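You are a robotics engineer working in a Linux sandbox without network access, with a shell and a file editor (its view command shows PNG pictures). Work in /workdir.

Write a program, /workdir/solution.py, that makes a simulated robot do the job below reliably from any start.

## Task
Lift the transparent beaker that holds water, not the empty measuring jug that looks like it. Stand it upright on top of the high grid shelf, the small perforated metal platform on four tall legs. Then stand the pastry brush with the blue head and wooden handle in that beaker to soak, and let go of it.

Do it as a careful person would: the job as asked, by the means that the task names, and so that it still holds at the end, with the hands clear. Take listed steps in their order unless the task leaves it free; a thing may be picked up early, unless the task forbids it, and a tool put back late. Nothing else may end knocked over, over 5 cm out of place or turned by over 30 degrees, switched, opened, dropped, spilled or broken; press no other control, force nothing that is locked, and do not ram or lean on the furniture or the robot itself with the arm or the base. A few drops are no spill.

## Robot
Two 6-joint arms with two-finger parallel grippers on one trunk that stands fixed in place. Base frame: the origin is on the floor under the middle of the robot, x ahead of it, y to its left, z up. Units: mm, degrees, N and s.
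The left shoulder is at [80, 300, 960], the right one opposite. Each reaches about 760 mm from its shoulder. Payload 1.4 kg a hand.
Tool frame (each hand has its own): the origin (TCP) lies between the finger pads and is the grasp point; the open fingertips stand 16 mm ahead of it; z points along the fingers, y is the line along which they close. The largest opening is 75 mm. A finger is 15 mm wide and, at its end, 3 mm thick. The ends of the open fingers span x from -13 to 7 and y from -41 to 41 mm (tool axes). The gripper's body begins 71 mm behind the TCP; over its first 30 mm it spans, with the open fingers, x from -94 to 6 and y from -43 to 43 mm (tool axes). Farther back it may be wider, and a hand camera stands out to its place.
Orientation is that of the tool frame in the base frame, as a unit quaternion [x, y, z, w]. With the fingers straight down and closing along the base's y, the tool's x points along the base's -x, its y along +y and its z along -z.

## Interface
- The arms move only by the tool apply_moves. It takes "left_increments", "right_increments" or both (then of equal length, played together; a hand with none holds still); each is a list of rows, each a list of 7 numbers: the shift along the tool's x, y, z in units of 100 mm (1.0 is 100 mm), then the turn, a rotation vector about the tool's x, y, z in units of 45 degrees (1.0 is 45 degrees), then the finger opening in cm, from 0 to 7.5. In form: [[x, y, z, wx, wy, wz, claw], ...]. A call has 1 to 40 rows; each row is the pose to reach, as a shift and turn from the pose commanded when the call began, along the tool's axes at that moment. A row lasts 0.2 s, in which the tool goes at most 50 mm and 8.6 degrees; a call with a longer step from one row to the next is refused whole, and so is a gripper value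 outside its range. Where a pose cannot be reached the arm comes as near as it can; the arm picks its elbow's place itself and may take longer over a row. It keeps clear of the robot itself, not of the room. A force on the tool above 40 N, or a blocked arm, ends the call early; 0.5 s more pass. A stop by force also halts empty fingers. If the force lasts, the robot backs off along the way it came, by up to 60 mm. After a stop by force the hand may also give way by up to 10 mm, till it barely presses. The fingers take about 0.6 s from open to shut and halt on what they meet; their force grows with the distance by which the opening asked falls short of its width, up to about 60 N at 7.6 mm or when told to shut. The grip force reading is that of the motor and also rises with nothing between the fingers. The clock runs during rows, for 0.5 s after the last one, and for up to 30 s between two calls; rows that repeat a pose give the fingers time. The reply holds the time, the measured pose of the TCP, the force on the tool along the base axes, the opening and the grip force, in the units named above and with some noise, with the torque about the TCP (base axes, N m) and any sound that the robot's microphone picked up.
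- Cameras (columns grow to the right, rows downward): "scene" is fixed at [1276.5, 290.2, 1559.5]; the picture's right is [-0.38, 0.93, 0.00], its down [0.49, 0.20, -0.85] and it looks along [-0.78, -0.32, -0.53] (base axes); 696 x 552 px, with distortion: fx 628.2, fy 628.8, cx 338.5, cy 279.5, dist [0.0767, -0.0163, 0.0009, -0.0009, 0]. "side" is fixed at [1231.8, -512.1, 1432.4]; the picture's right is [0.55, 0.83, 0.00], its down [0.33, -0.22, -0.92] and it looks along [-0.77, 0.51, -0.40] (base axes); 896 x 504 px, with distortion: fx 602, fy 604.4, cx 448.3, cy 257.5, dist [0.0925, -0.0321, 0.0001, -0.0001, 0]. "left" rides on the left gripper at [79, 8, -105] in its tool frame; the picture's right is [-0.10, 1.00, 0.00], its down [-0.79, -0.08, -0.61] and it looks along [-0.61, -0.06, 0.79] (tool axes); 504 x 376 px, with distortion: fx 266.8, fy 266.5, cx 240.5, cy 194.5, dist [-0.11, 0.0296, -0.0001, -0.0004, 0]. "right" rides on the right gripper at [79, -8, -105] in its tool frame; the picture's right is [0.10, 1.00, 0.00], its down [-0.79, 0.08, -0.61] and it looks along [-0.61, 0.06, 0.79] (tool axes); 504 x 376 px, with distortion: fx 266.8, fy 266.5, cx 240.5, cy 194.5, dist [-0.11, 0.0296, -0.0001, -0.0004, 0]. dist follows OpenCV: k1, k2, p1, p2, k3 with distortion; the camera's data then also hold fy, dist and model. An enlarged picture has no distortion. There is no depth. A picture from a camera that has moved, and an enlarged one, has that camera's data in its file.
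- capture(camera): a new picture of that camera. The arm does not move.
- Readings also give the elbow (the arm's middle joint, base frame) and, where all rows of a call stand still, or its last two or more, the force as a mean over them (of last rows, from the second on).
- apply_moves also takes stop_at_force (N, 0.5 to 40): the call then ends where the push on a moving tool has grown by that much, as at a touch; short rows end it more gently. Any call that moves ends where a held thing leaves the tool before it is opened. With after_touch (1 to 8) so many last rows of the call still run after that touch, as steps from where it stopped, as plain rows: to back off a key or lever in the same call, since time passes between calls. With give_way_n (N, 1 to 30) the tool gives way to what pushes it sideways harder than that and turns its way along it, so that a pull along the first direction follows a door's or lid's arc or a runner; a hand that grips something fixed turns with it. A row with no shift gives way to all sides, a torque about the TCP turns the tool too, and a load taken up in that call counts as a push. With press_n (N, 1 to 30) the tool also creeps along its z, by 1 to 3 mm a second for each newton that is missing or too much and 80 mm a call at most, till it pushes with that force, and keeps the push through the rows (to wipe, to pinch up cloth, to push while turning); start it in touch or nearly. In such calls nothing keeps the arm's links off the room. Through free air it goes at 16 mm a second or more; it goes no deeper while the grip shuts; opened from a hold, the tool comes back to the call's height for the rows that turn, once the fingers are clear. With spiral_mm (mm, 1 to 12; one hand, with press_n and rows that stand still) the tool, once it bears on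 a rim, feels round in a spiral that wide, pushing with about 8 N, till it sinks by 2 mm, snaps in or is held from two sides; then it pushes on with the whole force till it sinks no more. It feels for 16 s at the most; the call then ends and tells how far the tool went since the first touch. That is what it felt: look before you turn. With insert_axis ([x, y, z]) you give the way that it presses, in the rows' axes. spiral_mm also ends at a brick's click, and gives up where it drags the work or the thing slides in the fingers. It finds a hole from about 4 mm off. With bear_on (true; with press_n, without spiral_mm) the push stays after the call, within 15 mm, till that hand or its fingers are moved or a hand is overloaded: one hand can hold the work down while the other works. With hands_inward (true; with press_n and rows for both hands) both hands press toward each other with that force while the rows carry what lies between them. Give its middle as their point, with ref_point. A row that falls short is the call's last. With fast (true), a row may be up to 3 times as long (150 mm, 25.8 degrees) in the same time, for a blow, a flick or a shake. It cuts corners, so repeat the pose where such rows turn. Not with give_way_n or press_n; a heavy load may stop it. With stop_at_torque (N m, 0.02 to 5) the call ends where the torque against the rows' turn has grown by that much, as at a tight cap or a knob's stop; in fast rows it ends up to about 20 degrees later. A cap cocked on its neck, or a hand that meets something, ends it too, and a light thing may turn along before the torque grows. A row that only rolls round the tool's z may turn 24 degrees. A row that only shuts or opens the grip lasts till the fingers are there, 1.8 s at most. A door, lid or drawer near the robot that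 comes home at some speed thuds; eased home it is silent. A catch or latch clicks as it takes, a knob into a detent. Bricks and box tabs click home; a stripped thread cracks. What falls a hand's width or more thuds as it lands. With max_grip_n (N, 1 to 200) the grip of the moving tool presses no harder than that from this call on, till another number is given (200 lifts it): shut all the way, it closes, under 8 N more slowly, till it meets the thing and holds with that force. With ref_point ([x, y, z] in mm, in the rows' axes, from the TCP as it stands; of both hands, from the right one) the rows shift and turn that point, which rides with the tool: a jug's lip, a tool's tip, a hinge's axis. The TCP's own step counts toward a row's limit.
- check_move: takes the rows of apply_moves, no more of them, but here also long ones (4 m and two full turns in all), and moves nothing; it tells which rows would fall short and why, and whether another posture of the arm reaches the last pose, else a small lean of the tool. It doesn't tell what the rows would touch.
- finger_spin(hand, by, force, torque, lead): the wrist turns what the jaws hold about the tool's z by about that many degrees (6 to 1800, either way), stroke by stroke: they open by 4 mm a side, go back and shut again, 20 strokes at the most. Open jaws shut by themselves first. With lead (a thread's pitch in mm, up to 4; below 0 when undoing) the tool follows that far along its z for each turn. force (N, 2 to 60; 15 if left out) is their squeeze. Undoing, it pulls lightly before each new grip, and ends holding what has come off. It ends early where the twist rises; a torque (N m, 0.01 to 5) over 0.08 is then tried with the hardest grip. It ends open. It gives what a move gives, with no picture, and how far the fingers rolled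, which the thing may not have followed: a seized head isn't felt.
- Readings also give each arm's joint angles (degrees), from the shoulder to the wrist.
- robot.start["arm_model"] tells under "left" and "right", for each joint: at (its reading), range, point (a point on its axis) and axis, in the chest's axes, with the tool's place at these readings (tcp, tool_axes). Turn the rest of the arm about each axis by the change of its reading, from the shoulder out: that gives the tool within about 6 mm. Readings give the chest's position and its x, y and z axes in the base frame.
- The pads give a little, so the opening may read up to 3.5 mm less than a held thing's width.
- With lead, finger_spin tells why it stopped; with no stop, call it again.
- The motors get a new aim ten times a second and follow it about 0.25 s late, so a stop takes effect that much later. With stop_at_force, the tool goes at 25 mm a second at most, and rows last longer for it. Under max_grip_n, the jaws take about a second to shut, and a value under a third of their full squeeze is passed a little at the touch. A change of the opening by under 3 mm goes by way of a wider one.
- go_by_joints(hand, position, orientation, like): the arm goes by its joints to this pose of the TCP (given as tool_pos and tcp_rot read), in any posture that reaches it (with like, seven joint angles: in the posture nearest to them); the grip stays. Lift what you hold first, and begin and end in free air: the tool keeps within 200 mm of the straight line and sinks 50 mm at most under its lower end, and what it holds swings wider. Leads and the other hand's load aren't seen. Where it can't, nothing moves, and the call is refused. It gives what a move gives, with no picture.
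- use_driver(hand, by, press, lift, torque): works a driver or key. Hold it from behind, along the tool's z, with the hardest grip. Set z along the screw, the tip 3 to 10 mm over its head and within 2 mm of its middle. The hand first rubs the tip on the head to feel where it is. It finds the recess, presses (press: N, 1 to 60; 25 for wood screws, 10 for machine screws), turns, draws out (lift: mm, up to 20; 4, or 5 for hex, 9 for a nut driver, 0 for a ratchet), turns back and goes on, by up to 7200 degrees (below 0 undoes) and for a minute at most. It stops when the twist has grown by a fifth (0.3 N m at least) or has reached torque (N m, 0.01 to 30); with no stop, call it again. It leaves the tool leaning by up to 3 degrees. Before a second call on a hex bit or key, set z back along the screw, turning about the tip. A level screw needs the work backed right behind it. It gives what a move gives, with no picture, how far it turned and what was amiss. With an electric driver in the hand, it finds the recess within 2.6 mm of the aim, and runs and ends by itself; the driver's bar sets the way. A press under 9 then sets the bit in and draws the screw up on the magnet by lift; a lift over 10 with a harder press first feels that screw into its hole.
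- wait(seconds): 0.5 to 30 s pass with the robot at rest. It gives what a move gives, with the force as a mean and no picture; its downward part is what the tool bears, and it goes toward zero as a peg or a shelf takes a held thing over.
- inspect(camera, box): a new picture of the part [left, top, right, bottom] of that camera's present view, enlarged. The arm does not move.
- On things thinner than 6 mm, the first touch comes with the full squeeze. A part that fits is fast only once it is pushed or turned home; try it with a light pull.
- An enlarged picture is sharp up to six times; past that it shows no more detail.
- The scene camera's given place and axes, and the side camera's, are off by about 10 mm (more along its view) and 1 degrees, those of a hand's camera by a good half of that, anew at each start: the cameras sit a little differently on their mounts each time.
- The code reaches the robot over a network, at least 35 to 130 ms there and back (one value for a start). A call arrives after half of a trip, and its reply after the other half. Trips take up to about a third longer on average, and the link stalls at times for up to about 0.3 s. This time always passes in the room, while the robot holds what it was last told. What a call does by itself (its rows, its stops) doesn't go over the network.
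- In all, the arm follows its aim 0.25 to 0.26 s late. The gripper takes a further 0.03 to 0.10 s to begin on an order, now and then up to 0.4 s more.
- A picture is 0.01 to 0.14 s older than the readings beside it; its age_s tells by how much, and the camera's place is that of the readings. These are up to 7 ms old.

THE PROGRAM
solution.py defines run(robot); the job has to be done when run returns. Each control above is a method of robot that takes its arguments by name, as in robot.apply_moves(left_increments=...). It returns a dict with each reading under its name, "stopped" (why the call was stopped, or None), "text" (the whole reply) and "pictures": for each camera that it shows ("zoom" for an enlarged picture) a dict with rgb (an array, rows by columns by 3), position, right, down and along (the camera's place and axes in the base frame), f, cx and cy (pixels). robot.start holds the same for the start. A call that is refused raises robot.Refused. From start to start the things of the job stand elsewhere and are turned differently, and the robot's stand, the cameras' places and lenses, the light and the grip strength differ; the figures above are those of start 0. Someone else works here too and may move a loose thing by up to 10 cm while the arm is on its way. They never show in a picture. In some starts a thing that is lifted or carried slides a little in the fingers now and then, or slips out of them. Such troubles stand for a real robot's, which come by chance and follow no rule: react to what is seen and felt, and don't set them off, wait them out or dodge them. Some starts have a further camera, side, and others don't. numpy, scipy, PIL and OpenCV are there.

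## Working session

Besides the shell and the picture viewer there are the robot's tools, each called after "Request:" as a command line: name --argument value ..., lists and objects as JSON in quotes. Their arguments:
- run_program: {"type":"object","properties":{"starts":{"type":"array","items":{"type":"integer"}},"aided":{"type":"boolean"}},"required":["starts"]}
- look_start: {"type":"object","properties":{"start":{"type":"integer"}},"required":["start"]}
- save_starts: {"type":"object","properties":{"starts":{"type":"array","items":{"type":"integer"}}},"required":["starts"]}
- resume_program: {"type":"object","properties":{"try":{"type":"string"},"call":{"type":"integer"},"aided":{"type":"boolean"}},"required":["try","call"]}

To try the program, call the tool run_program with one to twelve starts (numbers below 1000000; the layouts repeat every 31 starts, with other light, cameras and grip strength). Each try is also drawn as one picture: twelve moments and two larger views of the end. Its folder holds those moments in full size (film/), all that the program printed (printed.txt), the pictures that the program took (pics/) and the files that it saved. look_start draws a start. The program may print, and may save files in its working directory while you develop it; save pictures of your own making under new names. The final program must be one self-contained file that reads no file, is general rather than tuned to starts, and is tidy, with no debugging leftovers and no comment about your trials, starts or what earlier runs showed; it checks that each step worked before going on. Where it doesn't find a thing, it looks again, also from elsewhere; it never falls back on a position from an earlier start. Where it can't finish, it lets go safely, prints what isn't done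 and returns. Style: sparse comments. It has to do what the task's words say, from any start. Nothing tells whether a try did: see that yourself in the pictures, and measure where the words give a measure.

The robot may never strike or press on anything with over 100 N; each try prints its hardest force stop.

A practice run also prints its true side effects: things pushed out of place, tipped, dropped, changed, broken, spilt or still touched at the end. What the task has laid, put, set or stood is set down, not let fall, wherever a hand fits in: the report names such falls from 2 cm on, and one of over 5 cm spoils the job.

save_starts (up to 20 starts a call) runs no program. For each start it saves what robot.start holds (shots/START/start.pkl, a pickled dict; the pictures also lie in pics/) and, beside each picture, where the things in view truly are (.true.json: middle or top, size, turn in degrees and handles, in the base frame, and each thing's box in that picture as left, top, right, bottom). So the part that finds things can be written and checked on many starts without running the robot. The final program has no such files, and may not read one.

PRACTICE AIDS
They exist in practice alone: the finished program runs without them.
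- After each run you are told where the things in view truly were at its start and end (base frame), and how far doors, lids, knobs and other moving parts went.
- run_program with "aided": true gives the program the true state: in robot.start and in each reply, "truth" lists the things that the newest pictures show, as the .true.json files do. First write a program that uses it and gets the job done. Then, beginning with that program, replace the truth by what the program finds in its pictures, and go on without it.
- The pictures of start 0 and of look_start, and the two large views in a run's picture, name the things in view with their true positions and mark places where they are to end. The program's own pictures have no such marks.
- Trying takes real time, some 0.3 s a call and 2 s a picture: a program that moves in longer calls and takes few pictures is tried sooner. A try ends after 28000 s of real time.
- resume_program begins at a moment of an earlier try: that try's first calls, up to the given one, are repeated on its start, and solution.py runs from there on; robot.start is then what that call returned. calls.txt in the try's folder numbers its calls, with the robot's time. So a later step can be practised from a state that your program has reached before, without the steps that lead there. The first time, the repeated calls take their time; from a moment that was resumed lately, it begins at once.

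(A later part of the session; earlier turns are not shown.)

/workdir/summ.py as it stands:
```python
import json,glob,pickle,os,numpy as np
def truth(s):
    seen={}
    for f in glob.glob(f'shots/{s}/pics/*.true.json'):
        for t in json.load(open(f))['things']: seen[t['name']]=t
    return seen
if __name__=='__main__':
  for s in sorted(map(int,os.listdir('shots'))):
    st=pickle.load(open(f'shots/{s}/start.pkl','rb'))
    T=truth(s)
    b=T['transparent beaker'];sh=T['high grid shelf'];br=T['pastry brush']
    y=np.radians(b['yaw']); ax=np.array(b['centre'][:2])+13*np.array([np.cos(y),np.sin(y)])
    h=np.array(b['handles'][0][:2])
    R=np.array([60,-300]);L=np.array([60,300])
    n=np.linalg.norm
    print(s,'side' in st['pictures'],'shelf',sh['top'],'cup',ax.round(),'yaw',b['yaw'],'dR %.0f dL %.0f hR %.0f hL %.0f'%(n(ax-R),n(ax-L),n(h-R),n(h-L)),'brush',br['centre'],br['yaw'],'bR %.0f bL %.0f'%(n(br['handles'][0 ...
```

```bash
cd /workdir && cat src/g_match.py src/h_survey.py
```

```text
# ---------------------------------------------------------------- telling things in pictures

def prepare(view, hand, lens):
    """Adds the maps that the matching reads: the run of lines, log brightness and tints, and what the hand hides."""
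    img = cv2.GaussianBlur(np.log(view.rgb.astype(np.float32) + 15), (0, 0), .7)
    fine = img - cv2.GaussianBlur(img, (0, 0), 4)
    gx, gy = cv2.Sobel(fine, -1, 1, 0) / 8, cv2.Sobel(fine, -1, 0, 1) / 8
    tensor = cv2.GaussianBlur(np.dstack([dot(gx, gx) - dot(gy, gy), 2 * dot(gx, gy), dot(gx, gx) + dot(gy, gy)]),
                              (0, 0), 1.1)
    norm = .65 * tensor[..., 2] + .45 * cv2.GaussianBlur(tensor[..., 2], (0, 0), 3.5)
    view.run = tensor[..., :2] / (norm + 3 * np.percentile(norm, 15) + 1e-4)[..., None]
    red = img[..., 0] - img[..., 1]
    view.bright, view.blue, view.wood = img.mean(-1), img[..., 2] - img[..., :2].max(-1), np.minimum(red, 1.2 - 2 * red)
    view.free = np.ones(view.bright.shape, np.float32)
    tool = tool_balls(hand, view.opening)[:FINGERS]
    corners = tool[:, None, :3] + tool[:, None, 3:] * np.r_[np.eye(3), -np.eye(3)]
    for finger in lens.project(corners).reshape(2, -1, 2):
        cv2.fillConvexPoly(view.free, cv2.convexHull(finger.astype(np.int32)), 0)
    view.free[int(lens.project([6, 0, -60])[1]):] = 0
    view.free[[0, -1]] = view.free[:, [0, -1]] = 0


def line_match(view, p, R, points, ways):
    """Per placing of a thing: how well lines of the picture run along its curves, and the share in sight."""
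    P = p[:, None] + points @ inverse(R)
    uv = view.project(P)
    t = unit(view.project(P + .5 * ways @ inverse(R)) - uv)
    run, seen = sample(view.run, uv), sample(view.free, uv)
    score = run[..., 0] * (t[..., 1] ** 2 - t[..., 0] ** 2) - run[..., 1] * 2 * t[..., 0] * t[..., 1]
    return np.array([(score * seen).mean(1), seen.mean(1)])


def circle_match(view, p, R, radius, height, gap=0):
    turns = np.arange(gap + 2.5, 360 - gap, 5)
    return line_match(view, p, R, ring(radius, height, turns), heading(turns + 90))


def side_match(view, p, R):
    eye = apply(inverse(R), view.p - p)
    flare = (Beaker.RIM - Beaker.FOOT) / Beaker.HEIGHT
    half = np.degrees(np.arccos(np.clip((Beaker.FOOT + flare * eye[:, 2]) / length(eye[:, :2]), -1, 1)))
    side, height = combos([-1, 1], np.arange(8, 105, 6))
    out = heading(bearing(eye)[:, None] + side * half[:, None])
    return line_match(view, p, R, out * (Beaker.wall(height) - 1)[:, None] + height[:, None] * UP, UP + flare * out)


def handle_match(view, p, R, blur=2.):
    """The same for the black handle, by the contrast across its outline."""
    axis = np.array([-Beaker.HANDLE, 0, 0])
    eye = apply(inverse(R), view.p - p) - axis
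    side, height = combos([-1, 1], np.linspace(24, 98, 8))
    side, height = np.r_[side, [-.4, .4] * 2], np.r_[height, 18, 18, 104, 104]
    end = np.r_[[0] * 16, -1, -1, 1, 1][:, None]
    centre = axis + height[:, None] * UP
    ray = unit(centre - axis - eye[:, None])
    across = unit(np.cross(ray, UP))
    upward = np.cross(across, ray)
    edge = centre + Beaker.ROD * (side[:, None] * across + .6 * end * np.abs(ray[..., 2:]) * upward)
    out = np.where(end, end * upward, side[:, None] * across)
    uv = view.project(p[:, None] + np.stack([edge + blur * out, edge - blur * out, edge - 7 * out]) @ inverse(R))
    outer, inner, core = sample(view.bright, uv)
    seen = sample(view.free, uv[0])
    score = np.tanh((outer - np.maximum(inner, (inner + core) / 2)) / .3)
    return np.array([(score * seen).mean(1), seen.mean(1)])


def beaker_match(view, p, R, blur=2.5):
    """Evidence for beakers so placed: near 0 where they would be out of sight, below 0 where they are missing."""
    grip = np.array([-Beaker.HANDLE, 0, 60])
    line = grip + unit(apply(inverse(R), view.p - p) - grip)[:, None] * np.arange(30, 130, 16)[:, None]
    behind = (from_post(line, 0 * UP, Beaker.RIM, Beaker.HEIGHT) < 3).any(1)
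    parts = [(np.where(behind, .5, 1), .4, handle_match(view, p, R, blur)),
             (1.5, .25, circle_match(view, p, R, 54.5, 108.5, 25)), (.6, .25, side_match(view, p, R))]
    return sum(weight * (score - chance * seen) for weight, chance, (score, seen) in parts)


def shows_water(views, beaker):
    """Whether a level line stands out in the lower part of the beaker."""
    p, R = beaker.p[None], beaker.R[None]
    score, seen = np.transpose([sum(circle_match(view, p, R, Beaker.wall(z) - 2, z)[:, 0] for view in views)
                                for z in range(10, 68, 2)])
    score = score / (seen + .2)
    return (score[3:-3] - (score[:-6] + score[6:]) / 2).max() > .08


def brush_match(view, p, R, blur=2.):
    """Evidence for brushes so placed, from the outlines of the blue head and the reddish handle."""
    eye, (along, across, _) = apply(inverse(R), view.p - p)[:, None], np.eye(3)

    def facing(way, places, middle):
        side, place = combos([-1, 1], places)
        centres = middle + place[:, None] * way
        return centres, side[:, None] * unit(np.cross(way, centres - eye))

    def contrast(tint, edge, out):
        uv = view.project(p[:, None] + np.stack([edge + blur * out, edge - blur * out, edge - 5 * out]) @ inverse(R))
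        outer, inner, core = sample(tint, uv)
        return (inner + core) / 2 - outer, core, sample(view.free, uv[0])

    half, total = np.array([Brush.HEAD, Brush.WIDE, Brush.THICK]) / 2, 0
    for way, places, weight in ((along, np.linspace(-24, 24, 6), .7), (across, np.linspace(-12, 12, 4), .6)):
        centres, out = facing(way, places, half * along)
        step, core, seen = contrast(view.blue, centres + half * np.tanh(6 * out) * (1 - way), out)
        total += weight * ((np.tanh(np.minimum(step / .25, (core + .03) / .08).clip(0)) - .3) * seen).mean(1)
    centres, out = facing(along, np.linspace(66, 196, 16), 0)
    half = np.outer(Brush.width(centres[:, 0]), across) / 2 + 4.5 * UP
    edge = centres + half * unit(half * out)
    step, core, seen = contrast(view.wood, edge, out)
    total += .8 * ((np.tanh(np.minimum(step, core - .08) / .06) - .3) * seen).mean(1)
    total += .8 * (line_match(view, p, R, edge, along[None])[0] - .2 * seen.mean(1))
    return total * np.minimum(450 / length(eye[:, 0]), 1)


def refine(rate, thing, shift, turn, pivot=(0., 0., 0.), axes=np.eye(3)):
    """The best rated pose near the thing's own; shift and turn tell how far that may be off, about the pivot."""
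    rng, spread, pivot = np.random.default_rng(0), np.r_[shift, turn], thing.at(pivot)

    def posed(x):
        R = rotv(np.radians(x[..., 3:] * spread[3:]) @ axes.T)
        return pivot + x[..., :3] * spread[:3] @ axes.T + R @ (thing.p - pivot), R @ thing.R

    x, scatter = np.zeros(6), np.eye(6) * 1.3
    for count in (900, 400, 300, 300, 200, 200):
        tries = x + rng.normal(size=(count, 6)) @ scatter
        best = tries[np.argsort(.018 * dot(tries, tries) - rate(*posed(tries)))[:16]]
        x, scatter = best.mean(0), np.linalg.cholesky(1.5 * np.cov(best.T) + .1 * scatter.T @ scatter).T
    return type(thing)(*posed(x))


def distinct(points, scores, apart, count):
    """Indices of the best scores whose points lie apart."""
    order, kept = np.argsort(-scores), []
    while len(order) and len(kept) < count:
        kept.append(order[0])
        order = order[length(points[order] - points[order[0]]) > apart]
    return kept


def search_beaker(views, feet):
    """The likeliest beaker whose handle stands over one of these points."""
    def rate(p, R):
        return sum(beaker_match(view, p, R) for view in views)

    votes = np.zeros(len(feet))
    for view in views:
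        uv = view.project(feet[:, None] + np.outer([35, 60, 85], UP))
        some = sample(view.bright, uv).max(1) < np.percentile(view.bright[view.free > 0], 55)
        some &= sample(view.free, uv).mean(1) > .5
        if some.any():
            score, seen = handle_match(view, feet[some] + [Beaker.HANDLE, 0, 0], np.eye(3)[None], 4.)
            votes[some] += np.maximum(score - .4 * seen, 0)
    R = np.tile(spin(UP, np.arange(0, 360, 3)), (10, 1, 1))
    p = np.repeat(feet[distinct(feet, votes, 12, 10)], 120, 0) + Beaker.HANDLE * R[..., 0]
    found = [refine(rate, Beaker(p[k], R[k]), [3, 3, 1], [0, 0, 3]) for k in distinct(p, rate(p, R), 12, 3)]
    return max(found, key=lambda beaker: beaker.rated(rate))


def best_brush(views, p, R, odds, shift, turn, pivot=Brush.MIDDLE, axes=np.eye(3)):
    """Refines the likeliest of these poses and returns the best."""
    def rate(p, R, blur=2.):
        return sum(brush_match(view, p, R, blur) for view in views)

    likeliest = distinct(np.c_[p, p + Brush.LONG * R[..., 0]], rate(p, R, 3.5) + odds, 20, 4)
    found = [refine(rate, Brush(p[k], R[k]), shift, turn, pivot, R[k] @ axes) for k in likeliest]
    return found[np.argmax([brush.rated(rate) for brush in found] + (odds + 0 * p[:, 0])[likeliest])]


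def search_brush(views, spots):
    """The likeliest brush that lies with its head on one of these points."""
    spots, votes = spots + Brush.THICK / 2 * UP, np.zeros(len(spots))
    for view in views:
        uv = view.project(spots[:, None, None] + np.array([ring(r, 0, np.arange(0, 360, 45)) for r in (13, 42)]))
        inner, outer = (np.clip(sample(view.blue, uv) / .1, 0, 1) * sample(view.free, uv)).mean(2).T
        votes += np.maximum(inner - outer, 0) * np.minimum(450 / length(spots - view.p), 1)
    R = np.tile(spin(UP, np.arange(0, 360, 3)), (30, 1, 1))
    p = np.repeat(spots[distinct(spots, votes, 10, 30)], 120, 0) - Brush.HEAD / 2 * R[..., 0]
    return best_brush(views, p, R, 0, [5, 3, 2], [0, 2, 2])


def search_held(views, brush, p, R):
    """The brush in a hand that has this pose; between the pads it may have slid and turned."""
    turn, slide = combos(np.arange(-60, 61, 3), np.arange(-40, 41, 5))
    turned = spin(R[:, 1], turn)
    tips = p + apply(turned, brush.p - p + np.outer(slide, brush.R[:, 0]))
    side = unit(np.cross(brush.R[:, 0], R[:, 1]))
    axes = brush.R.T @ np.c_[brush.R[:, 0], np.cross(side, brush.R[:, 0]), side]
    return best_brush(views, tips, turned @ brush.R, -np.abs(turn) / 100 - np.abs(slide) / 150, [4, 3, 5], [12, 3, 1.5],
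                      (p - brush.p) @ brush.R, axes)


def search_standing(views, beaker):
    """The likeliest brush that leans head down in the beaker."""
    side, back, across, twist = combos(np.arange(0, 360, 8), np.arange(-32, 9, 10), [-15, 0, 15], [0, 45, 90, 135])
    tips = back[:, None] * heading(side) + across[:, None] * heading(side + 90) + 8 * UP
    way = ring(Beaker.RIM - 9, Beaker.HEIGHT, side) - tips
    R = spin(UP, bearing(way)) @ spin([0., 1, 0], angle(way, UP) - 90) @ spin([1., 0, 0], twist)
    return best_brush(views, beaker.p + tips, R, 0, [4, 4, 4], [15, 2.5, 2.5])


# ---------------------------------------------------------------- looking around

def patch(half, height=0.):
    x, y = combos([-1, 0, 1], [-1, 0, 1])
    return np.c_[half * x, half * y, np.full(9, height)]


def find_shelf(scene):
    left, right = scene.arms
    for arm, y in [(right, -200), (right, -200), (right, -80), (left, 80), (right, -360), (left, 240)] * 2:
        scene.view_from(arm, patch(110) + [600, y, 1020], far=(260, 380), earlier=scene.views)
        if scene.shelf is not None:
            return
    raise Trouble('the grid shelf was not found')


def learn_arm(scene, arm):
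    """Looks at the shelf from several postures, which shows how the arm's readings err."""
    for _ in range(8):
        own = [view for view in scene.views if view.arm is arm]
        if sum(any(grid.whole for grid in view.grids) for view in own) >= 3:
            return
        scene.view_from(arm, scene.shelf.at(patch(70)), far=(190, 400), steep=(27, 85), earlier=own)
    if not arm.known:
        raise Trouble(f'the {arm.hand} camera did not see the shelf')


def park(scene, arm):
    scene.travel(arm, np.array([0., -5, 80, 70, 0, 0]))


def ground(scene, step, shelf=False):
    """Points of the table and the plate, and of the shelf if asked, that lie about within reach."""
    x, y, z = combos(np.arange(420, 930, step), np.arange(-600, 600, step), [0, PLATE_THICK])
    points = np.c_[x, y, z + scene.table()]
    x, y = combos(*[np.arange(-150, 151, step)] * 2)
    return np.r_[points, scene.shelf.p + np.c_[x, y, 0 * x]] if shelf else points


def find(scene, search, match, near, views=(), guess=None, steep=(20, 75), proof=None):
    """Looks around, first near the given point, until a thing has been seen well from two sides."""
    x, y = combos([580, 740], np.arange(-320, 321, 160))
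    spots = np.c_[np.r_[near[0], x], np.r_[near[1], y], np.full(len(x) + 1, scene.table() + 40)]
    spots, views, aimed = list(spots[np.argsort(length(spots - spots[0]))]) * 2, list(views), []

    def best():
        thing = search(views)
        return thing, [thing.rated(lambda p, R: match(view, p, R)) for view in views]

    if guess is None and views:
        guess, ratings = best()
        guess = guess if max(ratings) > .5 else None
    for turn in range(20):
        arms = scene.arms[::-1] if turn % 2 == 0 else scene.arms
        if guess is None:
            spot = spots.pop(0)
            targets, far = patch(100) + spot, (260, 400)
        else:
            targets, far = guess.at(guess.MARKS), (190, 350)
        view = scene.view_from(arms[0], targets, far, steep, aimed) or scene.view_from(arms[1], targets, far, steep, aimed)
        if view is None:
            guess = None
            continue
        views, aimed = views[-4:] + [view], aimed + [view] if guess is not None else []
        guess, ratings = best()
        if ratings[-1] < .3 or len(aimed) > 4:
            views, aimed = [view], []
            guess, ratings = best()
        good = [rating for view, rating in zip(views, ratings) if view in aimed and rating > .5]
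        if len(good) >= 2 and ratings[-1] > .5 and sum(good) > 1.7 and (proof is None or proof(aimed, guess)):
            return guess
        if max(ratings) < .5:
            guess = None
    return None
```

```bash
cd /workdir && cat src/k_beaker.py
```

```text
# ---------------------------------------------------------------- moving the beaker

FIRM = 4.  # the least merit of a grip that may carry the beaker to the shelf
EMPTY = 1.2  # fingers that shut below this hold nothing


def handle_grips():
    turn, pitch, height = combos(np.arange(-97.5, 98, 7.5), [5, 10, 15, 20, 25, 30], [62, 70, 78, 86])
    p, R = np.c_[0 * height - Beaker.HANDLE, 0 * height, height], tool_rot(turn, pitch)
    tool = tool_balls('right', 34.)
    P = p[:, None] + tool[:, :3] @ inverse(R)
    gap = np.minimum(Beaker.from_wall(P) - 4, Beaker.from_bridge(P)) - tool[:, 3]
    ok = (gap[:, :FINGERS].min(1) > 0) & (gap[:, FINGERS:].min(1) > 6)
    merit = 10 - np.abs(turn) / 40 - np.abs(pitch - 18) / 20 - np.abs(height - 70) / 16
    return SimpleNamespace(p=p[ok], R=R[ok], merit=merit[ok], back=(12 * UP - 65 * heading(turn))[ok], ready=R[ok],
                           opening=34.)


def rim_grips():
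    """One finger dips inside and the two pinch the wall; a flatter hand and a nearer spot save reach."""
    place, way, pitch, ahead = combos(np.arange(0, 360, 5), [-1, 1], [7, 10, 12.5, 15, 17.5, 20, 22.5, 25, 30], [17, 11, 5])
    along, depth = heading(place + 90 * way), np.minimum(42 * np.tan(np.radians(pitch)), 23)[:, None]
    R = spin(heading(place + 90), 6.2) @ tool_rot(place + 90 * way, pitch)
    p = ring(55.3 - (42 - ahead[:, None]) ** 2 / 216, Beaker.HEIGHT - depth, place) + ahead[:, None] * along - R @ [6, 0, 16]
    tool = tool_balls('right', 24.)
    P = p[:, None] + tool[:, :3] @ inverse(R)
    gap = np.min([Beaker.from_spout(P), Beaker.from_bridge(P), Beaker.from_handle(P)], 0) - tool[:, 3]
    ok = (gap.min(1) > 3) & ((Beaker.from_wall(P) - tool[:, 3])[:, FINGERS:].min(1) > 6)
    merit = np.interp(pitch, [7, 15, 20, 25, 30], [0, 3.5, 5, 6.5, 7]) - np.maximum(8 - gap.min(1), 0) / 10
    merit = np.where(ahead < 17, np.minimum(merit, FIRM) - (17 - ahead) / 7, merit)
    return SimpleNamespace(p=p[ok], R=R[ok], merit=merit[ok], back=((depth + 20) * UP - 28 * along)[ok],
                           ready=tool_rot(place + 90 * way, pitch / 3)[ok], opening=24.)


def comfort(scene, arm, p, R, opening, held=None, but=None):
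    """Rates poses by their room to joint limits and obstacles: 0 is ample, -inf is not possible."""
    q, free = arm.solve(p, R)
    out, ok = np.full(free.shape, -np.inf), free > 0
    gap = scene.gaps(arm, q[ok], opening, held, but, alone=True).min(-1)
    out[ok] = np.where(gap > 7, np.minimum(gap - 20, 0) / 13 + np.minimum(free[ok] - 10, 0) / 10, -np.inf)
    return out


def ranked_grips(scene, beaker):
    """The grips that can be taken on a beaker standing there, the best first."""
    found = []
    for arm in scene.arms:
        for kind in (handle_grips(), rim_grips()):
            ease = np.min([comfort(scene, arm, beaker.at(p), beaker.R @ R, kind.opening, but=scene.beaker)
                           for p, R in ((kind.p, kind.R), (kind.p + kind.back, kind.ready))], 0)
            found += [SimpleNamespace(arm=arm, p=kind.p[k], R=kind.R[k], back=kind.back[k], ready=kind.ready[k],
                                      opening=kind.opening, merit=kind.merit[k], score=kind.merit[k] + ease[k])
                      for k in np.flatnonzero(ease > -np.inf)]
    return sorted(found, key=lambda grip: -grip.score)


def stands(scene, grip, feet, turns, hover):
    """Rates places where this grip could set the beaker down and leave it."""
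    R = spin(UP, turns)
    return np.min([comfort(scene, grip.arm, feet + R @ (grip.p + step), R @ grip.R, grip.opening, but=scene.beaker)
                   for step in (0 * UP, hover * UP, grip.back)], 0)


def shelf_stand(scene, grip):
    turns, nearer = combos(np.arange(0, 360, 5), [0, 12])
    feet = scene.shelf.p + nearer[:, None] * heading(bearing(BASE[grip.arm.hand] - scene.shelf.p))
    ease = stands(scene, grip, feet, turns, 40) - nearer / 8
    swing = np.abs(grip.arm.solve(feet + spin(UP, turns) @ grip.p, spin(UP, turns) @ grip.R)[0][:, 4])
    k = np.argmax(ease - swing / 100)
    return Beaker(feet[k], spin(UP, turns[k])), ease[k]


def plan_shelving(scene, beaker):
    """The best firm grip together with a stand on the shelf, or None."""
    best, score = None, -np.inf
    grips = [grip for grip in ranked_grips(scene, beaker) if grip.merit >= FIRM]
    for arm in scene.arms:
        for grip in [grip for grip in grips if grip.arm is arm][:120]:
            if grip.score > score:
                stand, ease = shelf_stand(scene, grip)
                if grip.score + ease > score:
                    best, score = (grip, stand), grip.score + ease
    return best


def plan_shift(scene):
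    """A grip that only just reaches, and a stand nearby from which a firm one can take over."""
    beaker = scene.beaker
    x, y, turns = combos(np.arange(-90, 1, 15), np.arange(-60, 61, 15), np.arange(-45, 46, 15))
    feet, turns = beaker.p + np.c_[x, y, 0 * x], turns + bearing(beaker.R[:, 0])
    P = feet[:, None] + (Beaker.BALLS[:, :3] + 30 * UP) @ inverse(spin(UP, turns))
    ok = (scene.from_fixtures(P) - Beaker.BALLS[:, 3]).min(1) > 25
    ok &= scene.from_fixtures(feet[:, None] + ring(36, -2, np.arange(0, 360, 45))).max(1) < 0
    feet, turns = feet[ok], turns[ok]
    nearest = min(BASE.values(), key=lambda base: length(base - scene.shelf.p))
    far = np.minimum(length(feet - nearest), length(feet - .8 * Beaker.HANDLE * heading(turns) - nearest))
    fallback = None
    for grip in ranked_grips(scene, beaker)[:6]:
        rating = 10 * stands(scene, grip, feet, turns, 15) - far - length(feet - beaker.p) / 4
        for k in np.argsort(-rating)[:60:6]:
            if rating[k] > -np.inf:
                plan = grip, Beaker(feet[k], spin(UP, turns[k]))
                if plan_shelving(scene, plan[1]):
                    return plan
                fallback = fallback or plan
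    return fallback


def find_beaker(scene, near, views=(), guess=None):
    scene.beaker, feet = None, ground(scene, 3, shelf=scene.been_high)
    scene.beaker = find(scene, lambda views: search_beaker(views, feet), beaker_match, near, views, guess,
                        proof=shows_water)
    if scene.beaker is None:
        raise Trouble('the beaker of water was not found')


def sight_beaker(scene, grip, beaker, shift, turn):
    """The beaker as the gripping hand's camera sees it, or None if it is not about where it should be."""
    view = scene.look(grip.arm)

    def rate(p, R):
        return beaker_match(view, p, R, 1.5)

    beaker = refine(rate, beaker, shift, turn, grip.p)
    handle, in_sight = handle_match(view, beaker.p[None], beaker.R[None])[:, 0]
    scene.note('sight', view, beaker, rate, handle, in_sight)
    by_handle = Beaker.from_handle(grip.p) < 0
    return None if beaker.rated(rate) < .22 or by_handle and handle < .6 * in_sight - .1 else beaker


def hand_poses(grip, states):
    """Where the hand is for upright beakers given as x, y, z and turn."""
    R = spin(UP, states[..., 3])
    return states[..., :3] + R @ grip.p, R @ grip.R


def beaker_way(scene, grip, stand, lift):
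    """From where the beaker stands: up, across to that height above the new stand, and down."""
    arm, source = grip.arm, scene.beaker
    held = source.seen_from(source.at(grip.p), source.R @ grip.R)

    def gaps(states):
        q, free = arm.solve(*hand_poses(grip, states))
        return np.minimum(scene.gaps(arm, q, 10., held, source).min(-1), np.where(free < -.5, -999, 20 + 6 * free))

    start = np.r_[source.p, bearing(source.R[:, 0])]
    end = np.r_[stand.p, start[3] + wrap(bearing(stand.R[:, 0]) - start[3])]
    raised = start + np.r_[min(lift, 30) * (UP + .3 * heading(bearing(BASE[arm.hand] - source.p))), 0]
    way = scene.route(raised, end + [0, 0, lift, 0], np.array([70., 70, 70, 25]), gaps,
                      (40, 25, 12) if lift > 20 else (10,))
    if way is None:
        raise Trouble('no free way for the beaker')
    return np.r_[[start], way, [end]]


def sight_held(scene, grip):
    return sight_beaker(scene, grip, grip.arm.held.carried(*grip.arm.pose()), [4, 4, 6], [4, 4, 4])


def holds_well(scene, grip):
    seen = sight_held(scene, grip)
    if seen is None or grip.merit < FIRM:
        return seen is not None
    return ((grip.arm.pose()[0] - seen.p) @ seen.R - grip.p)[2] < 9 and angle(seen.R[:, 2], UP) < 11


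def righted(scene, grip, state):
    """The hand's pose that brings the beaker, as it now hangs, to its stand, as upright as the arm can."""
    arm, seen = grip.arm, sight_held(scene, grip)
    p, R = arm.pose()
    for share in (1, .5, 0) if seen else ():
        turn = rotv(share * np.cross(seen.R[:, 2], UP))
        low = Beaker.FOOT * length((turn @ seen.R)[:2, 2])
        pose = state[:3] + low * UP + turn @ (p - seen.p), turn @ R
        if comfort(scene, arm, pose[0] + np.outer([0, 20], UP), np.array([pose[1]] * 2), arm.opening).min() > -np.inf:
            return pose
    return hand_poses(grip, state)


def set_down(scene, grip, state):
    """Lowers the beaker till its stand bears it, and lets go."""
    arm = grip.arm
    height = max((arm.pose()[0] - hand_poses(grip, state)[0])[2], 0)
    p, R = righted(scene, grip, state)
    arm.line(p + height * UP, R, .3)
    scene.note('hover')
    arm.line(p, R, .15)
    if arm.opening < EMPTY:
        raise Trouble('the beaker left the fingers')
    arm.held, arm.trim = None, np.zeros(6)
    scene.beaker = Beaker(state[:3], spin(UP, state[3]))
    arm.line(p - 4 * UP, R, .05)
    arm.line(arm.pose()[0] * UP + p * [1, 1, 0], R, .1)
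    scene.note('borne')
    arm.grip(grip.opening)


def carry(scene, grip, way):
    """Takes the gripped beaker along the way in short legs; if the hold fails early, it goes back."""
    arm, least = grip.arm, min(.5 * grip.arm.opening, grip.arm.opening - 1.5)
    legs = [np.linspace(a, b, int(length(b - a) / 70) + 2)[1:] for a, b in zip(way[1:-2], way[2:-1])]
    states, passed = np.concatenate([way[:2]] + legs), 0
    try:
        for passed, (a, b) in enumerate(zip(states, states[1:])):
            scene.been_high |= b[2] > scene.shelf.p[2]
            arm.follow(*hand_poses(grip, np.linspace(a, b, 30)), .5 if passed else .2)
            if not passed:
                arm.settle(*hand_poses(grip, b), 4.)
                scene.note('raised')
            if arm.opening < least and passed < len(states) / 2 or not (passed or holds_well(scene, grip)):
                raise Trouble('the beaker is not held well')
        arm.settle(*hand_poses(grip, states[-1]), 3.)
    except Trouble:
        if arm.opening >= EMPTY:
            for state in states[1:passed + 1][::-1]:
                arm.line(*hand_poses(grip, state), .4)
            set_down(scene, grip, way[0])
        raise
    set_down(scene, grip, way[-1])


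def move_beaker(scene, grip, stand, lift):
    arm = grip.arm

    def pose(share=0.):
        return scene.beaker.at(grip.p + share * grip.back), scene.beaker.R @ (grip.ready if share == 1 else grip.R)

    def check():
        scene.beaker = sight_beaker(scene, grip, scene.beaker, [3, 3, 3], [0, 0, 1.5])
        if scene.beaker is None:
            raise Trouble('the beaker is no longer where it was seen')

    park(scene, scene.other(arm))
    arm.grip(grip.opening)
    scene.travel(arm, arm.solve(*pose(1))[0])
    arm.settle(*pose(1), 2.)
    check()
    try:
        arm.line(*pose(.1), .3)
        arm.settle(*pose())
        check()
        arm.settle(*pose())
        way = beaker_way(scene, grip, stand, lift)
        arm.grip(0.)
        scene.note('shut')
        if not EMPTY < arm.opening < grip.opening - 9:
            raise Trouble('the fingers did not get the beaker')
        arm.held, scene.beaker = scene.beaker.seen_from(*pose()), None
        carry(scene, grip, way)
    finally:
        arm.held = None
        arm.grip(grip.opening)
        p, R = arm.pose()
        arm.line(p + R @ grip.R.T @ grip.back, R, .3)


def shelve_beaker(scene):
    near, views, guess = np.array([700., 0.]), scene.views, None
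    for _ in range(9):
        find_beaker(scene, near, views, guess)
        off = np.abs((scene.beaker.p - scene.shelf.p) @ scene.shelf.R)
        scene.note('found')
        if off[2] < 10 and off[:2].max() < SHELF_HALF - Beaker.FOOT - 3:
            return
        plan = plan_shelving(scene, scene.beaker)
        lift = 40 if plan else 12
        plan = plan or plan_shift(scene)
        if plan is None:
            raise Trouble('the beaker is out of reach')
        near, views = scene.beaker.p, ()
        scene.note('plan', *plan)
        try:
            move_beaker(scene, *plan, lift)
        except Trouble as trouble:
            print(trouble)
        guess = scene.beaker
    raise Trouble('the beaker could not be put on the shelf')
```

```bash
cd /workdir && cat src/m_brush.py src/n_soak.py
```

```text
# ---------------------------------------------------------------- grips on the brush, and poses for it

BRUSH_OPENING = 36.
NEAR_END = 150.  # a grip beyond this place on the handle stays above the beaker's rim
LEAN = 27.


def brush_grips(places, pitches, leans, twists=(0,), lying=False):
    """Grips in the brush's frame; one with a twist turns the lying brush into line as the fingers shut."""
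    place, way, pitch, lean, twist = combos(places, [0, 180], pitches, leans, twists)
    R, spot = spin([1., 0, 0], lean) @ tool_rot(way, pitch), np.outer(place, [1, 0, 0])
    if lying:
        corner = np.c_[np.clip(.7 * (90 - pitch) - 1, -8, 6), 0 * pitch, 0 * pitch + 16]
        p = spot + np.outer(np.abs(lean) / 7 - Brush.THICK / 2, UP) - apply(R, corner)
    else:
        p = spot - R @ [-3, 0, 5]
    turn = spin(UP, twist)
    return SimpleNamespace(p=p, R=R, at=spot + apply(turn, p - spot), turned=turn @ R, place=place, pitch=pitch,
                           lean=lean, twist=twist, opening=BRUSH_OPENING + 4 + .6 * np.abs(twist))


def in_hand(p, R):
    """The brush in the frame of a tool that has this pose in the brush's own frame."""
    return Brush(np.zeros(3), np.eye(3)).seen_from(p, R)


def tool_for(held, p, R):
    """The tool's poses that give the held thing these poses."""
    R = R @ held.R.T
    return p - R @ held.p, R


def best_dip(scene, arm, held):
    """The pose, head down and leaning in the beaker, to which this hold can best bring the brush."""
    side, twist = combos(np.arange(0, 360, 15), np.arange(0, 360, 15))
    R = spin(UP, side) @ spin([0., 1, 0], LEAN - 90) @ spin([1., 0, 0], twist)
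    low = np.abs(R[:, 2, 1]) * Brush.WIDE / 2 + np.abs(R[:, 2, 2]) * Brush.THICK / 2
    p = scene.beaker.p - 14 * heading(side) + np.outer(low + 6, UP)
    at, turn = tool_for(held, p, R)
    ease = np.zeros(len(p))
    for step in (0, 120 * UP, 50 * UP, -75 * turn[..., 2]):
        ok = ease > -np.inf
        ease[ok] = np.minimum(ease[ok], comfort(scene, arm, (at + step)[ok], turn[ok], BRUSH_OPENING, but=scene.brush))
    q = arm.solve(at + 120 * UP, turn)[0]
    ease -= np.maximum(50 - q[:, 2], 0) / 40 + np.abs(q[:, 4:]).sum(1) / 400
    k = ease.argmax()
    return Brush(p[k], R[k]), ease[k]


def hands_apart(giver, held, taker, p, R):
    """The gap between the two hands for grips of the taker, given in the brush's frame, while each comes or goes."""
    def cloud(arm, p, R):
        tool = tool_balls(arm.hand, BRUSH_OPENING)
        tool = np.r_[tool, tool - [0, 0, 28, 0], tool - [0, 0, 56, 0]]
        return p[..., None, :] + tool[:, :3] @ inverse(R), tool[:, 3]

    (theirs, r0), (ours, r1) = cloud(giver, -held.p @ held.R, held.R.T), cloud(taker, p, R)
    gap = (cdist(ours.reshape(-1, 3), theirs) - r0).min(1).reshape(len(p), -1) - r1
    return np.minimum(gap.min(1), (Brush.distance(ours) - r1)[:, FINGERS:TOOL_BALLS].min(1))


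def takers_grips(scene, arm):
    """Grips in free air with their merit: those that can dip the brush, or else some that leave its end free."""
    pitches, leans = np.arange(50, 126, 15), np.arange(0, 360, 90)
    grips = brush_grips([168, 182], pitches, leans)
    ease = np.repeat([best_dip(scene, arm, in_hand(p, R))[1] for p, R in zip(grips.p[::4], grips.R[::4])], 4)
    dips = ease.max() > -np.inf
    if not dips:
        grips, ease = brush_grips([85], pitches, leans), -3
    grips.dips = dips
    grips.merit = ease - np.abs(grips.pitch - 90) / 100 - (grips.lean % 180 > 0) / 4 - (grips.place > 175) / 5
    return grips


def plan_handover(scene, giver, held, grips, over):
    """The taker's grip and a pose of the brush, about over that point, where the two hands can meet."""
    taker = scene.other(giver)
    merit = grips.merit + np.interp(hands_apart(giver, held, taker, grips.p, grips.R), [8, 9, 25], [-1e3, -1, 0])
    q = scene.rng.uniform([-45, -25, 48, -70, -68, -95], [45, 70, 125, 70, 68, 95], (40000, 6))
    q[:, 0] += bearing(over - BASE[taker.hand])
    p, R = fk(taker.hand, q)
    ok = (length((p - over)[:, :2]) < 260) & (p[:, 2] > over[2] + 70) & (p[:, 2] < over[2] + 380)
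    q, p, R, best = q[ok], p[ok], R[ok], None
    for k in np.argsort(-merit)[:10]:
        if merit[k] < -100 or best and merit[k] < best.score:
            break
        turn = R @ grips.R[k].T
        tip = p - turn @ grips.p[k]
        pose, middle = tool_for(held, tip, turn), tip + turn @ [100, 0, 0]
        (own, free), ready = giver.solve(*pose), taker.solve(p - 55 * R[..., 2], R)
        free = np.min([free, ready[1], giver.solve(pose[0] - 55 * pose[1][..., 2], pose[1])[1], own[:, 2] - 35], 0)
        score = merit[k] + np.minimum(free - 14, 0) / 12 - length(middle - over - 170 * UP) / 200
        some = [j for j in np.argsort(np.where(free > 3, -score, np.inf))[:60] if free[j] > 3]
        for j in some:
            if best and score[j] < best.score:
                break
            (ours, r0), (theirs, r1) = balls(giver.hand, own[j], 20.), balls(taker.hand, np.array([q[j], ready[0][j]]), 20.)
            apart = cdist(ours, theirs.reshape(-1, 3)).reshape(len(r0), 2, -1).min(1) - r0[:, None] - r1
            apart[:TOOL_BALLS, :TOOL_BALLS] = np.inf
            room = min(scene.gaps(giver, own[j], 20., held, scene.brush, True).min(), apart.min(),
                       scene.gaps(taker, np.array([q[j], ready[0][j]]), BRUSH_OPENING, None, scene.brush, True).min())
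            if room > 30:
                best = SimpleNamespace(score=score[j], p=grips.p[k], R=grips.R[k], brush=Brush(tip[j], turn[j]))
    return best


def lift_step(arm, p, height):
    return height * (UP + .3 * heading(bearing(BASE[arm.hand] - p)))


def ranked_picks(scene):
    """The grips that can be taken on the lying brush, the best first."""
    brush, picks = scene.brush, []
    for twist in (0, -15, 15, -30, 30, -45, 45):
        grips = brush_grips([75, 90, 105, 120, 160, 180], np.r_[42:60:3, 60:121:10], np.arange(-18, 19, 6), [twist], True)
        merit = -(grips.lean / 9) ** 2 - (twist / 18) ** 2 - np.maximum(55 - grips.pitch, 0) / 12
        merit -= np.abs(grips.place - 100) / 80
        p, R, opening = brush.at(grips.at), brush.R @ grips.turned, grips.opening[0]
        spot = np.outer(grips.place, [1, 0, 0])[:, None]
        swept = brush.at(spot + (Brush.BALLS[:, :3] - spot) @ spin(UP, twist).T)
        has_room = (scene.from_fixtures(swept).min(1) > 3) | (twist == 0)
        for arm in scene.arms:
            q, free = arm.solve(p, R)
            free = np.min([free] + [arm.solve(p + lift_step(arm, brush.p, up), R)[1] + 2 for up in (35, 60)], 0)
            ok = np.flatnonzero((free > 0) & has_room)
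            P, radii = balls(arm.hand, q[ok], opening)
            gap = np.minimum(scene.gaps(arm, q[ok], opening, None, brush, True), brush.away(P) - radii + 3)
            palm = gap[:, FINGERS:].min(1)
            score = merit[ok] + np.minimum(palm - 14, 0) / 8 + np.minimum(free[ok] - 10, 0) / 10
            fits = (palm > 4) & (gap[:, :FINGERS].min(1) > -8)
            picks += [SimpleNamespace(arm=arm, score=points, **{name: value[k] for name, value in vars(grips).items()})
                      for k, points in zip(ok[fits], score[fits])]
    return sorted(picks, key=lambda pick: -pick.score)


def plan_pick(scene):
    """The best grip from which the brush can get into the beaker, directly or by way of the other hand."""
    picks, takes = ranked_picks(scene), {arm: takers_grips(scene, arm) for arm in scene.arms}
    ends = [pick for pick in picks if pick.place > NEAR_END and takes[pick.arm].dips][:60]
    direct = [(pick.score + best_dip(scene, pick.arm, in_hand(pick.p, pick.R))[1], pick) for pick in ends]
    score, best = max([(-np.inf, None)] + direct, key=lambda entry: entry[0])
    for dips in (True, False) if score < -3.5 else ():
        useful = [pick for pick in picks if takes[scene.other(pick.arm)].dips == dips == (pick.place < NEAR_END)]
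        for pick in useful[:8]:
            grips, over = takes[scene.other(pick.arm)], scene.brush.at(Brush.MIDDLE)
            if pick.score - 2 > score and plan_handover(scene, pick.arm, in_hand(pick.p, pick.R), grips, over):
                return pick
    return best


def plan_laying(scene, arm, near):
    """A pose of the hand that lays the brush on the table near that point, as flat as its hold allows."""
    turn, tilt, flip, x, y = combos(np.arange(0, 360, 15), [0, 12, 25, 40], np.arange(0, 360, 90), [0, 40], [-70, 0, 70])
    R = spin(UP, turn) @ spin([0., 1, 0], -tilt) @ spin([1., 0, 0], flip)
    body, p = Brush.BALLS[:, :3] @ inverse(R), near + np.c_[x, y, 0 * x] - R @ Brush.MIDDLE
    p[:, 2] = scene.table() + 7 - body[..., 2].min(1)
    ease = np.where(scene.from_fixtures(p[:, None] + body).min(1) > 6, -tilt / 10 - np.hypot(x, y) / 100, -np.inf)
    p, R = tool_for(arm.held, p, R)
    ease += np.min([comfort(scene, arm, p + up * UP, R, BRUSH_OPENING) for up in (12, 60)], 0)
    if ease.max() == -np.inf:
        raise Trouble('there is no place to lay the brush down')
    return p[ease.argmax()], R[ease.argmax()]


# ---------------------------------------------------------------- moving the brush

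def ratings(match, views, thing):
    return np.array([match(view, thing.p[None], thing.R[None])[0] for view in views])


def find_brush(scene, near):
    def search(views):
        return search_brush(views, spots[np.abs(scene.from_fixtures(spots)) < 6])

    scene.brush, spots = None, ground(scene, 4, shelf=True)
    scene.brush = find(scene, search, brush_match, near, steep=(35, 85))
    return scene.brush


def sight_brush(scene, arm, brush, shift, turn, pivot):
    """The brush as the camera of the hand that goes for it sees it."""
    view = scene.look(arm)

    def rate(p, R):
        return brush_match(view, p, R, 1.5)

    seen = refine(rate, brush, shift, turn, pivot, brush.R)
    scene.note('sightb', [view], brush, seen)
    if seen.rated(rate) < .3:
        raise Trouble('the brush is no longer where it was seen')
    return seen


def draw_back(arm, way):
    arm.grip(max(arm.claw, BRUSH_OPENING))
    p, R = arm.pose()
    arm.line(p + way, R, .3)


def pick_up(scene, pick):
    arm = pick.arm

    def pose(height):
        return scene.brush.at(pick.at) + lift_step(arm, scene.brush.p, height), scene.brush.R @ pick.turned

    def check():
        scene.brush = sight_brush(scene, arm, scene.brush, [3, 3, 1], [0, 0, 1.5], [pick.place, 0, 0])

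    park(scene, scene.other(arm))
    arm.grip(pick.opening)
    above = pose(60)
    scene.travel(arm, arm.solve(*above)[0])
    try:
        check()
        arm.line(*pose(14), .4)
        arm.settle(*pose(14), 1.5)
        check()
        p, R = pose(0)
        arm.settle(p + 12 * UP, R)
        arm.line(p - 5 * UP, R, .12)
        scene.note('down')
        arm.grip(0.)
        scene.note('shut')
        if not 5 < arm.opening < 30:
            arm.grip(pick.opening)
            raise Trouble('the fingers did not get the brush')
        arm.held, scene.brush = in_hand(pick.p, pick.R), None
    finally:
        arm.line(*above, .3)


def watch(scene, arm, count=1, also=np.zeros((0, 3))):
    """Lets the other hand's camera tell how the brush sits in this hand, from so many good views."""
    brush, views = arm.held.carried(*arm.pose()), []
    for _ in range(count + 2):
        view = scene.view_from(scene.other(arm), np.r_[brush.at(Brush.MARKS), also], (220, 420), (5, 70), views)
        if view is None or arm.opening < EMPTY:
            break
        views.append(view)
        seen = search_held(views, arm.held.carried(*arm.pose()), *arm.pose())
        scene.note('sightb', views, brush, seen)
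        evidence = ratings(brush_match, views, seen)
        if (evidence > .7).sum() >= count:
            arm.held = seen.seen_from(*arm.pose())
            return views
        if evidence.max() > .5:
            brush = seen
    raise Trouble('the brush was not seen well in the hand')


def hand_over(scene, giver, over):
    taker = scene.other(giver)
    watch(scene, giver)
    plan = plan_handover(scene, giver, giver.held, takers_grips(scene, taker), over)
    if plan is None:
        raise Trouble('the hands cannot meet')
    scene.note('handover', plan)

    def pose(back):
        brush = giver.held.carried(*giver.pose())
        return brush.at(plan.p - back * plan.R[:, 2]), brush.R @ plan.R

    def check():
        seen = sight_brush(scene, taker, giver.held.carried(*giver.pose()), [5, 4, 4], [0, 2, 2], plan.p)
        giver.held = seen.seen_from(*giver.pose())
        if hands_apart(giver, giver.held, taker, plan.p[None], plan.R[None])[0] < 2:
            raise Trouble('the brush has slid, and the hands would touch')

    park(scene, taker)
    scene.travel(giver, giver.solve(*tool_for(giver.held, plan.brush.p, plan.brush.R))[0])
    taker.grip(BRUSH_OPENING)
    scene.travel(taker, taker.solve(*pose(55))[0])
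    check()
    leaver = taker
    try:
        taker.line(*pose(20), .3)
        taker.settle(*pose(20), 2.)
        check()
        taker.line(*pose(0), .2)
        taker.settle(*pose(0), 1.5)
        taker.grip(0.)
        scene.note('taken')
        if not 4 < taker.opening < 30:
            raise Trouble('the other hand did not get the brush')
        leaver, taker.held, giver.held = giver, in_hand(plan.p, plan.R), None
    finally:
        draw_back(leaver, -55 * leaver.pose()[1][:, 2])


def can_dip(scene, arm):
    return (-arm.held.p @ arm.held.R)[0] > NEAR_END - 10 and best_dip(scene, arm, arm.held)[1] > -np.inf


def confirm_beaker(scene, views):
    def rate(p, R):
        return sum(beaker_match(view, p, R) for view in views)

    beaker = refine(rate, scene.beaker, [4, 4, 2], [0, 0, 2])
    scene.note('confirm', ratings(beaker_match, views, beaker), beaker)
    if ratings(beaker_match, views, beaker).max() < .4:
        raise Trouble('the beaker is no longer where it was seen')
    scene.beaker = beaker


def dip(scene, arm):
    """Lowers the brush head first to the beaker's bottom and lets it lean on the rim."""
    other, goal, tip = scene.other(arm), best_dip(scene, arm, arm.held)[0], scene.beaker.p
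    p, R = tool_for(arm.held, goal.p, goal.R)
    park(scene, other)
    scene.travel(arm, arm.solve(p + 120 * UP, R)[0])
    confirm_beaker(scene, watch(scene, arm, 2, scene.beaker.at(Beaker.MARKS)))
    goal.p += scene.beaker.p - tip
    p, R = tool_for(arm.held, goal.p, goal.R)
    if comfort(scene, arm, p + np.outer([0, 50, 120], UP), np.array([R] * 3), BRUSH_OPENING).min() == -np.inf:
        raise Trouble('the brush has slid too far for this posture')
    park(scene, other)
    for height in (120, 30):
        arm.line(p + height * UP, R, .3)
        arm.settle(p + height * UP, R, 2.)
    arm.line(p - 3 * UP, R, .15)
    scene.note('dipped', goal)
    arm.held, scene.brush = None, goal
    draw_back(arm, -75 * R[:, 2])


def soaks(scene):
    """Whether the brush is seen to stand in the beaker, with its head at the bottom."""
    targets, views = np.r_[scene.beaker.at(Beaker.MARKS), scene.beaker.at(ring(70, 190, np.arange(0, 360, 90)))], []
    scene.brush = scene.brush or Brush(scene.beaker.p, spin([0., 1, 0], -90))
    for arm in scene.arms * 2:
        view = scene.view_from(arm, targets, (240, 420), (10, 60), views)
        views += [view] if view else []
        if view and len(views) > 1:
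            brush = search_standing(views, scene.beaker)
            scene.note('final', views, scene.brush, brush)
            tip = brush.p - scene.beaker.p
            if np.sort(ratings(brush_match, views, brush))[-2] > .45 and length(tip[:2]) < 50 and tip[2] < 22:
                scene.brush = brush
                confirm_beaker(scene, views)
                return True
    return False


def lay_down(scene, arm, near):
    p, R = plan_laying(scene, arm, near)
    park(scene, scene.other(arm))
    scene.travel(arm, arm.solve(p + 60 * UP, R)[0])
    arm.line(p - 2 * UP, R, .2)
    arm.held = None
    draw_back(arm, 60 * UP)


def soak_brush(scene):
    near, failures, dipped = np.array([560., 0., 0.]), 0, False
    for turn in range(16):
        for arm in scene.arms:
            arm.held = arm.held if arm.opening >= EMPTY else None
        arm = next((arm for arm in scene.arms if arm.held), None)
        if arm is None:
            if dipped and soaks(scene):
                return
            if turn >= 12:
                break
            if find_brush(scene, near) is None:
                raise Trouble('the brush was not found')
            scene.note('foundb')
            near, pick, failures, dipped = scene.brush.at(Brush.MIDDLE), plan_pick(scene), 0, False
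            if pick is None:
                raise Trouble('the brush is out of reach')
            scene.note('pick', pick)
        try:
            if arm is None:
                pick_up(scene, pick)
            elif failures >= 3 or turn >= 14:
                lay_down(scene, arm, near)
            elif can_dip(scene, arm):
                dipped = True
                dip(scene, arm)
            else:
                hand_over(scene, arm, near)
        except Trouble as trouble:
            print(trouble)
            failures += 1
    raise Trouble('the brush could not be stood in the beaker')
```

```bash
cd /workdir && cat tmp/dev_common.py tmp/test_all.py tmp/log_moves.py; cat tmp/fake.py; cat tmp/data.py; ls runs/020_start2; 
```

```text
import pickle, time
np.set_printoptions(suppress=True,linewidth=220,precision=1)
def truth_of(r): return {t['name']: t for t in r['truth']}
def true_beaker(T):
    b=T['transparent beaker']; c=np.array(b['centre'])+13*heading(b['yaw']); c[2]=b['foot_top_z'][0]
    return Beaker(c,spin(UP,b['yaw']))
def true_brush(T):
    r=T['pastry brush']; e=heading(r['yaw'])
    return Brush(np.array(r['centre'])+103*e-.5*UP,spin(UP,r['yaw']+180))
def dump(scene,**more):
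    pickle.dump(dict(views=[dict(rgb=v.rgb,position=v.p,right=v.R[:,0],down=v.R[:,1],along=v.R[:,2],f=v.f[0],fy=v.f[1],cx=v.c[0],cy=v.c[1],dist=v.dist,hand=v.arm.hand,read=v.read,opening=v.opening,tool=v.arm.true(v.read,v.arm.errors,v.load),tag=getattr(v,'tag',''),T=getattr(v,'T',None)) for v in scene.views],
        shelf=(scene.shelf.p,scene.shelf.R) if scene.shelf else None,plate=scene.plate,errors=[a.errors for a in scene.arms],**more),open('views.pkl','wb'))
def truths(sc):
    if 'truth' not in sc.robot.start: return False
    for cam in ('scene','side'):
        if cam in sc.robot.start['pictures']: sc.T.update(truth_of(sc.robot.capture(camera=cam)))
    return True
def brush_err(sc,b):
    r=sc.T['pastry brush']; c=np.array(r['centre'])+sc.off; e=unit(np.array(r['handles'][0])-np.array(r['centre']))
    return 'err %s axis %.0f'%(((b.at([103,0,0])-c)@b.R).round(0),angle(e,b.R[:,0]))
def note(sc,tag,*a):
    if tag=='plan':
        grip,stand=a; print('plan',grip.arm.hand,grip.opening,grip.p,'pitch',round(np.degrees(np.arcsin(-grip.R[2,2]))),round(grip.merit,1),round(grip.score,1),stand.p,round(bearing(stand.R[:,0]))); return
    if tag=='sight':
        v,b,rate,h,s=a; v.tag='sight'; old=sc.beaker or v.arm.held.carried(*v.arm.pose()); print('    sight ev %.2f handle %.2f/%.2f'%(b.rated(rate),h,s),'moved',b.p-old.p,'tilt %.0f'%angle(b.R[:,2],UP)); return
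    if tag=='pick':
        k=a[0]; print('pick',k.arm.hand,'place',k.place,'pitch',k.pitch,'lean',k.lean,'twist',k.twist,'score %.1f'%k.score); return
    if tag=='handover':
        k=a[0]; print('handover',k.p,'z',k.R[:,2],'y',k.R[:,1],'at',k.brush.at([100,0,0]),'score %.1f'%k.score); return
    aided=truths(sc) if tag in ('sightb','found','foundb','dipped','final','hover','down') else False
    if tag=='confirm': print('    confirm',a[0].round(2).tolist(),a[1].p-sc.beaker.p); return
    if tag in('sightb','final'):
        vs,old,b=a
        for v in vs: v.tag=tag; v.T=dict(sc.T,old=(old.p,old.R),seen=(b.p,b.R),beaker_seen=(sc.beaker.p,sc.beaker.R))
        print('    #%d %s %s'%(len(sc.views)-1,v.arm.hand,tag),ratings(brush_match,vs,b).round(2).tolist(),'moved',(b.at([103,0,0])-old.at([103,0,0]))@old.R,np.degrees(logm(old.R.T@b.R)).round(),brush_err(sc,b) if aided else '',b.p-sc.beaker.p if tag=='final' else ''); return
    print('   ',tag,end=' ')
    if tag=='found': print('seen',sc.beaker.at([0,0,4])-sc.off,round(bearing(sc.beaker.R[:,0])),'views',len(sc.views),end=' ')
    if tag in ('found','hover') and aided: b=sc.T['transparent beaker']; print('true',sc.T.get('beaker',{}).get('top'),b['yaw'],b['tilt'],end=' ')
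    if tag=='foundb':
        print(sc.brush.at([103,0,0])-sc.off,round(bearing(sc.brush.R[:,0])),'views',len(sc.views),brush_err(sc,sc.brush) if aided else '',end=' ')
        for v in sc.views[-2:]: v.tag='foundb'; v.T=dict(sc.T,seen=(sc.brush.p,sc.brush.R))
    if tag in ('dipped','final') and aided: r=sc.T['pastry brush']; print(r['centre'],r['foot_top_z'],r['tilt'],end=' ')
    if tag=='dipped' and aided: print(brush_err(sc,a[0]),end=' ')
    if tag=='down': print(round(min((arm.pose()[0]+arm.pose()[1]@[6,0,16])[2]-sc.table() for arm in sc.arms),1),end=' ')
    for arm in sc.arms:
        if arm.claw==0 and arm.opening>1: print(' open',arm.hand,arm.opening,end='')
    print(flush=True)
Scene.note=note
def run(robot):
    sc=Scene(robot); sc.T=T=truth_of(robot.start) if 'truth' in robot.start else {}
    sc.off=np.zeros(3); T0=dict(T)
    try:
        find_shelf(sc)
        for arm in sc.arms[::-1]:
            learn_arm(sc,arm); park(sc,arm)
        if T: sc.off=sc.shelf.p-T['high grid shelf']['top']
        print('off',sc.off,len(sc.views))
        shelve_beaker(sc)
        soak_brush(sc)
        for arm in sc.arms: park(sc,arm)
        print('DONE')
    except Trouble as t: print('FAILED',t)
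    finally: dump(sc,T=T0,off=sc.off)
_send=Arm.send
LOG=[]
def send(self,aims,**o):
    real=self.robot.apply_moves
    try: _send(self,aims,**o)
    finally:
        LOG.append(dict(hand=self.hand,aims=aims,read=self.read,stopped=self.stopped,held=self.held is not None,q=self.raw))
        pickle.dump(LOG,open('moves.pkl','wb'))
Arm.send=send
_take=Arm.take
def take(self,reply):
    _take(self,reply); self.raw=(reply[self.hand+'_joint angles'],reply[self.hand+'_elbow'],reply.get('time'))
Arm.take=take
import sys,glob,pickle; sys.path.insert(0,'/workdir')
from fake import *
def cup_truth(T,off):
    b=T['transparent beaker']; c=np.array(b['centre'])+13*heading(b['yaw']); 
    if 'beaker' in T and abs(T['beaker']['yaw']-b['yaw'])<1: c=np.array(T['beaker']['top'])-4*UP
    else: c[2]-=55
    return Beaker(c+off,spin(UP,b['yaw'])),b['tilt']
def load(pattern):
    out=[]
    for f in sorted(glob.glob('/workdir/runs/'+pattern+'/views.pkl')):
        D=pickle.load(open(f,'rb')); vs=[]
        for d in D['views']:
            v=View(d); v.tag=d['tag']; v.T=d['T']; v.hand=d['hand']; v.opening=d['opening']; v.tool=d['tool']; v.read=d['read']; v.run=f.split('/')[-2]; vs.append(v)
        out.append((f.split('/')[-2],D,vs))
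    return out
def draw_cup(img,v,b,s=1,col=(0,255,0)):
    for P in (ring(55,110,np.arange(0,360,10)),ring(43,0,np.arange(0,360,15)),np.array([[-86.5,0,z] for z in range(18,110,10)])):
        for u in v.project(b.at(P)): cv2.circle(img,tuple(np.round((u+.5)*s-.5).astype(int)),1,col,-1)
def sheet(imgs,name,cols=3):
    while len(imgs)%cols: imgs=imgs+[0*imgs[0]]
    cv2.imwrite(name,np.vstack([np.hstack(imgs[i:i+cols]) for i in range(0,len(imgs),cols)])[...,::-1])
def label(img,t): cv2.putText(img,t,(4,14),0,.45,(255,0,255),1,cv2.LINE_AA); return img
calls.txt
film
film.png
pics
printed.txt
solution.py
views.pklcat: tmp/fake.py: No such file or directory
```

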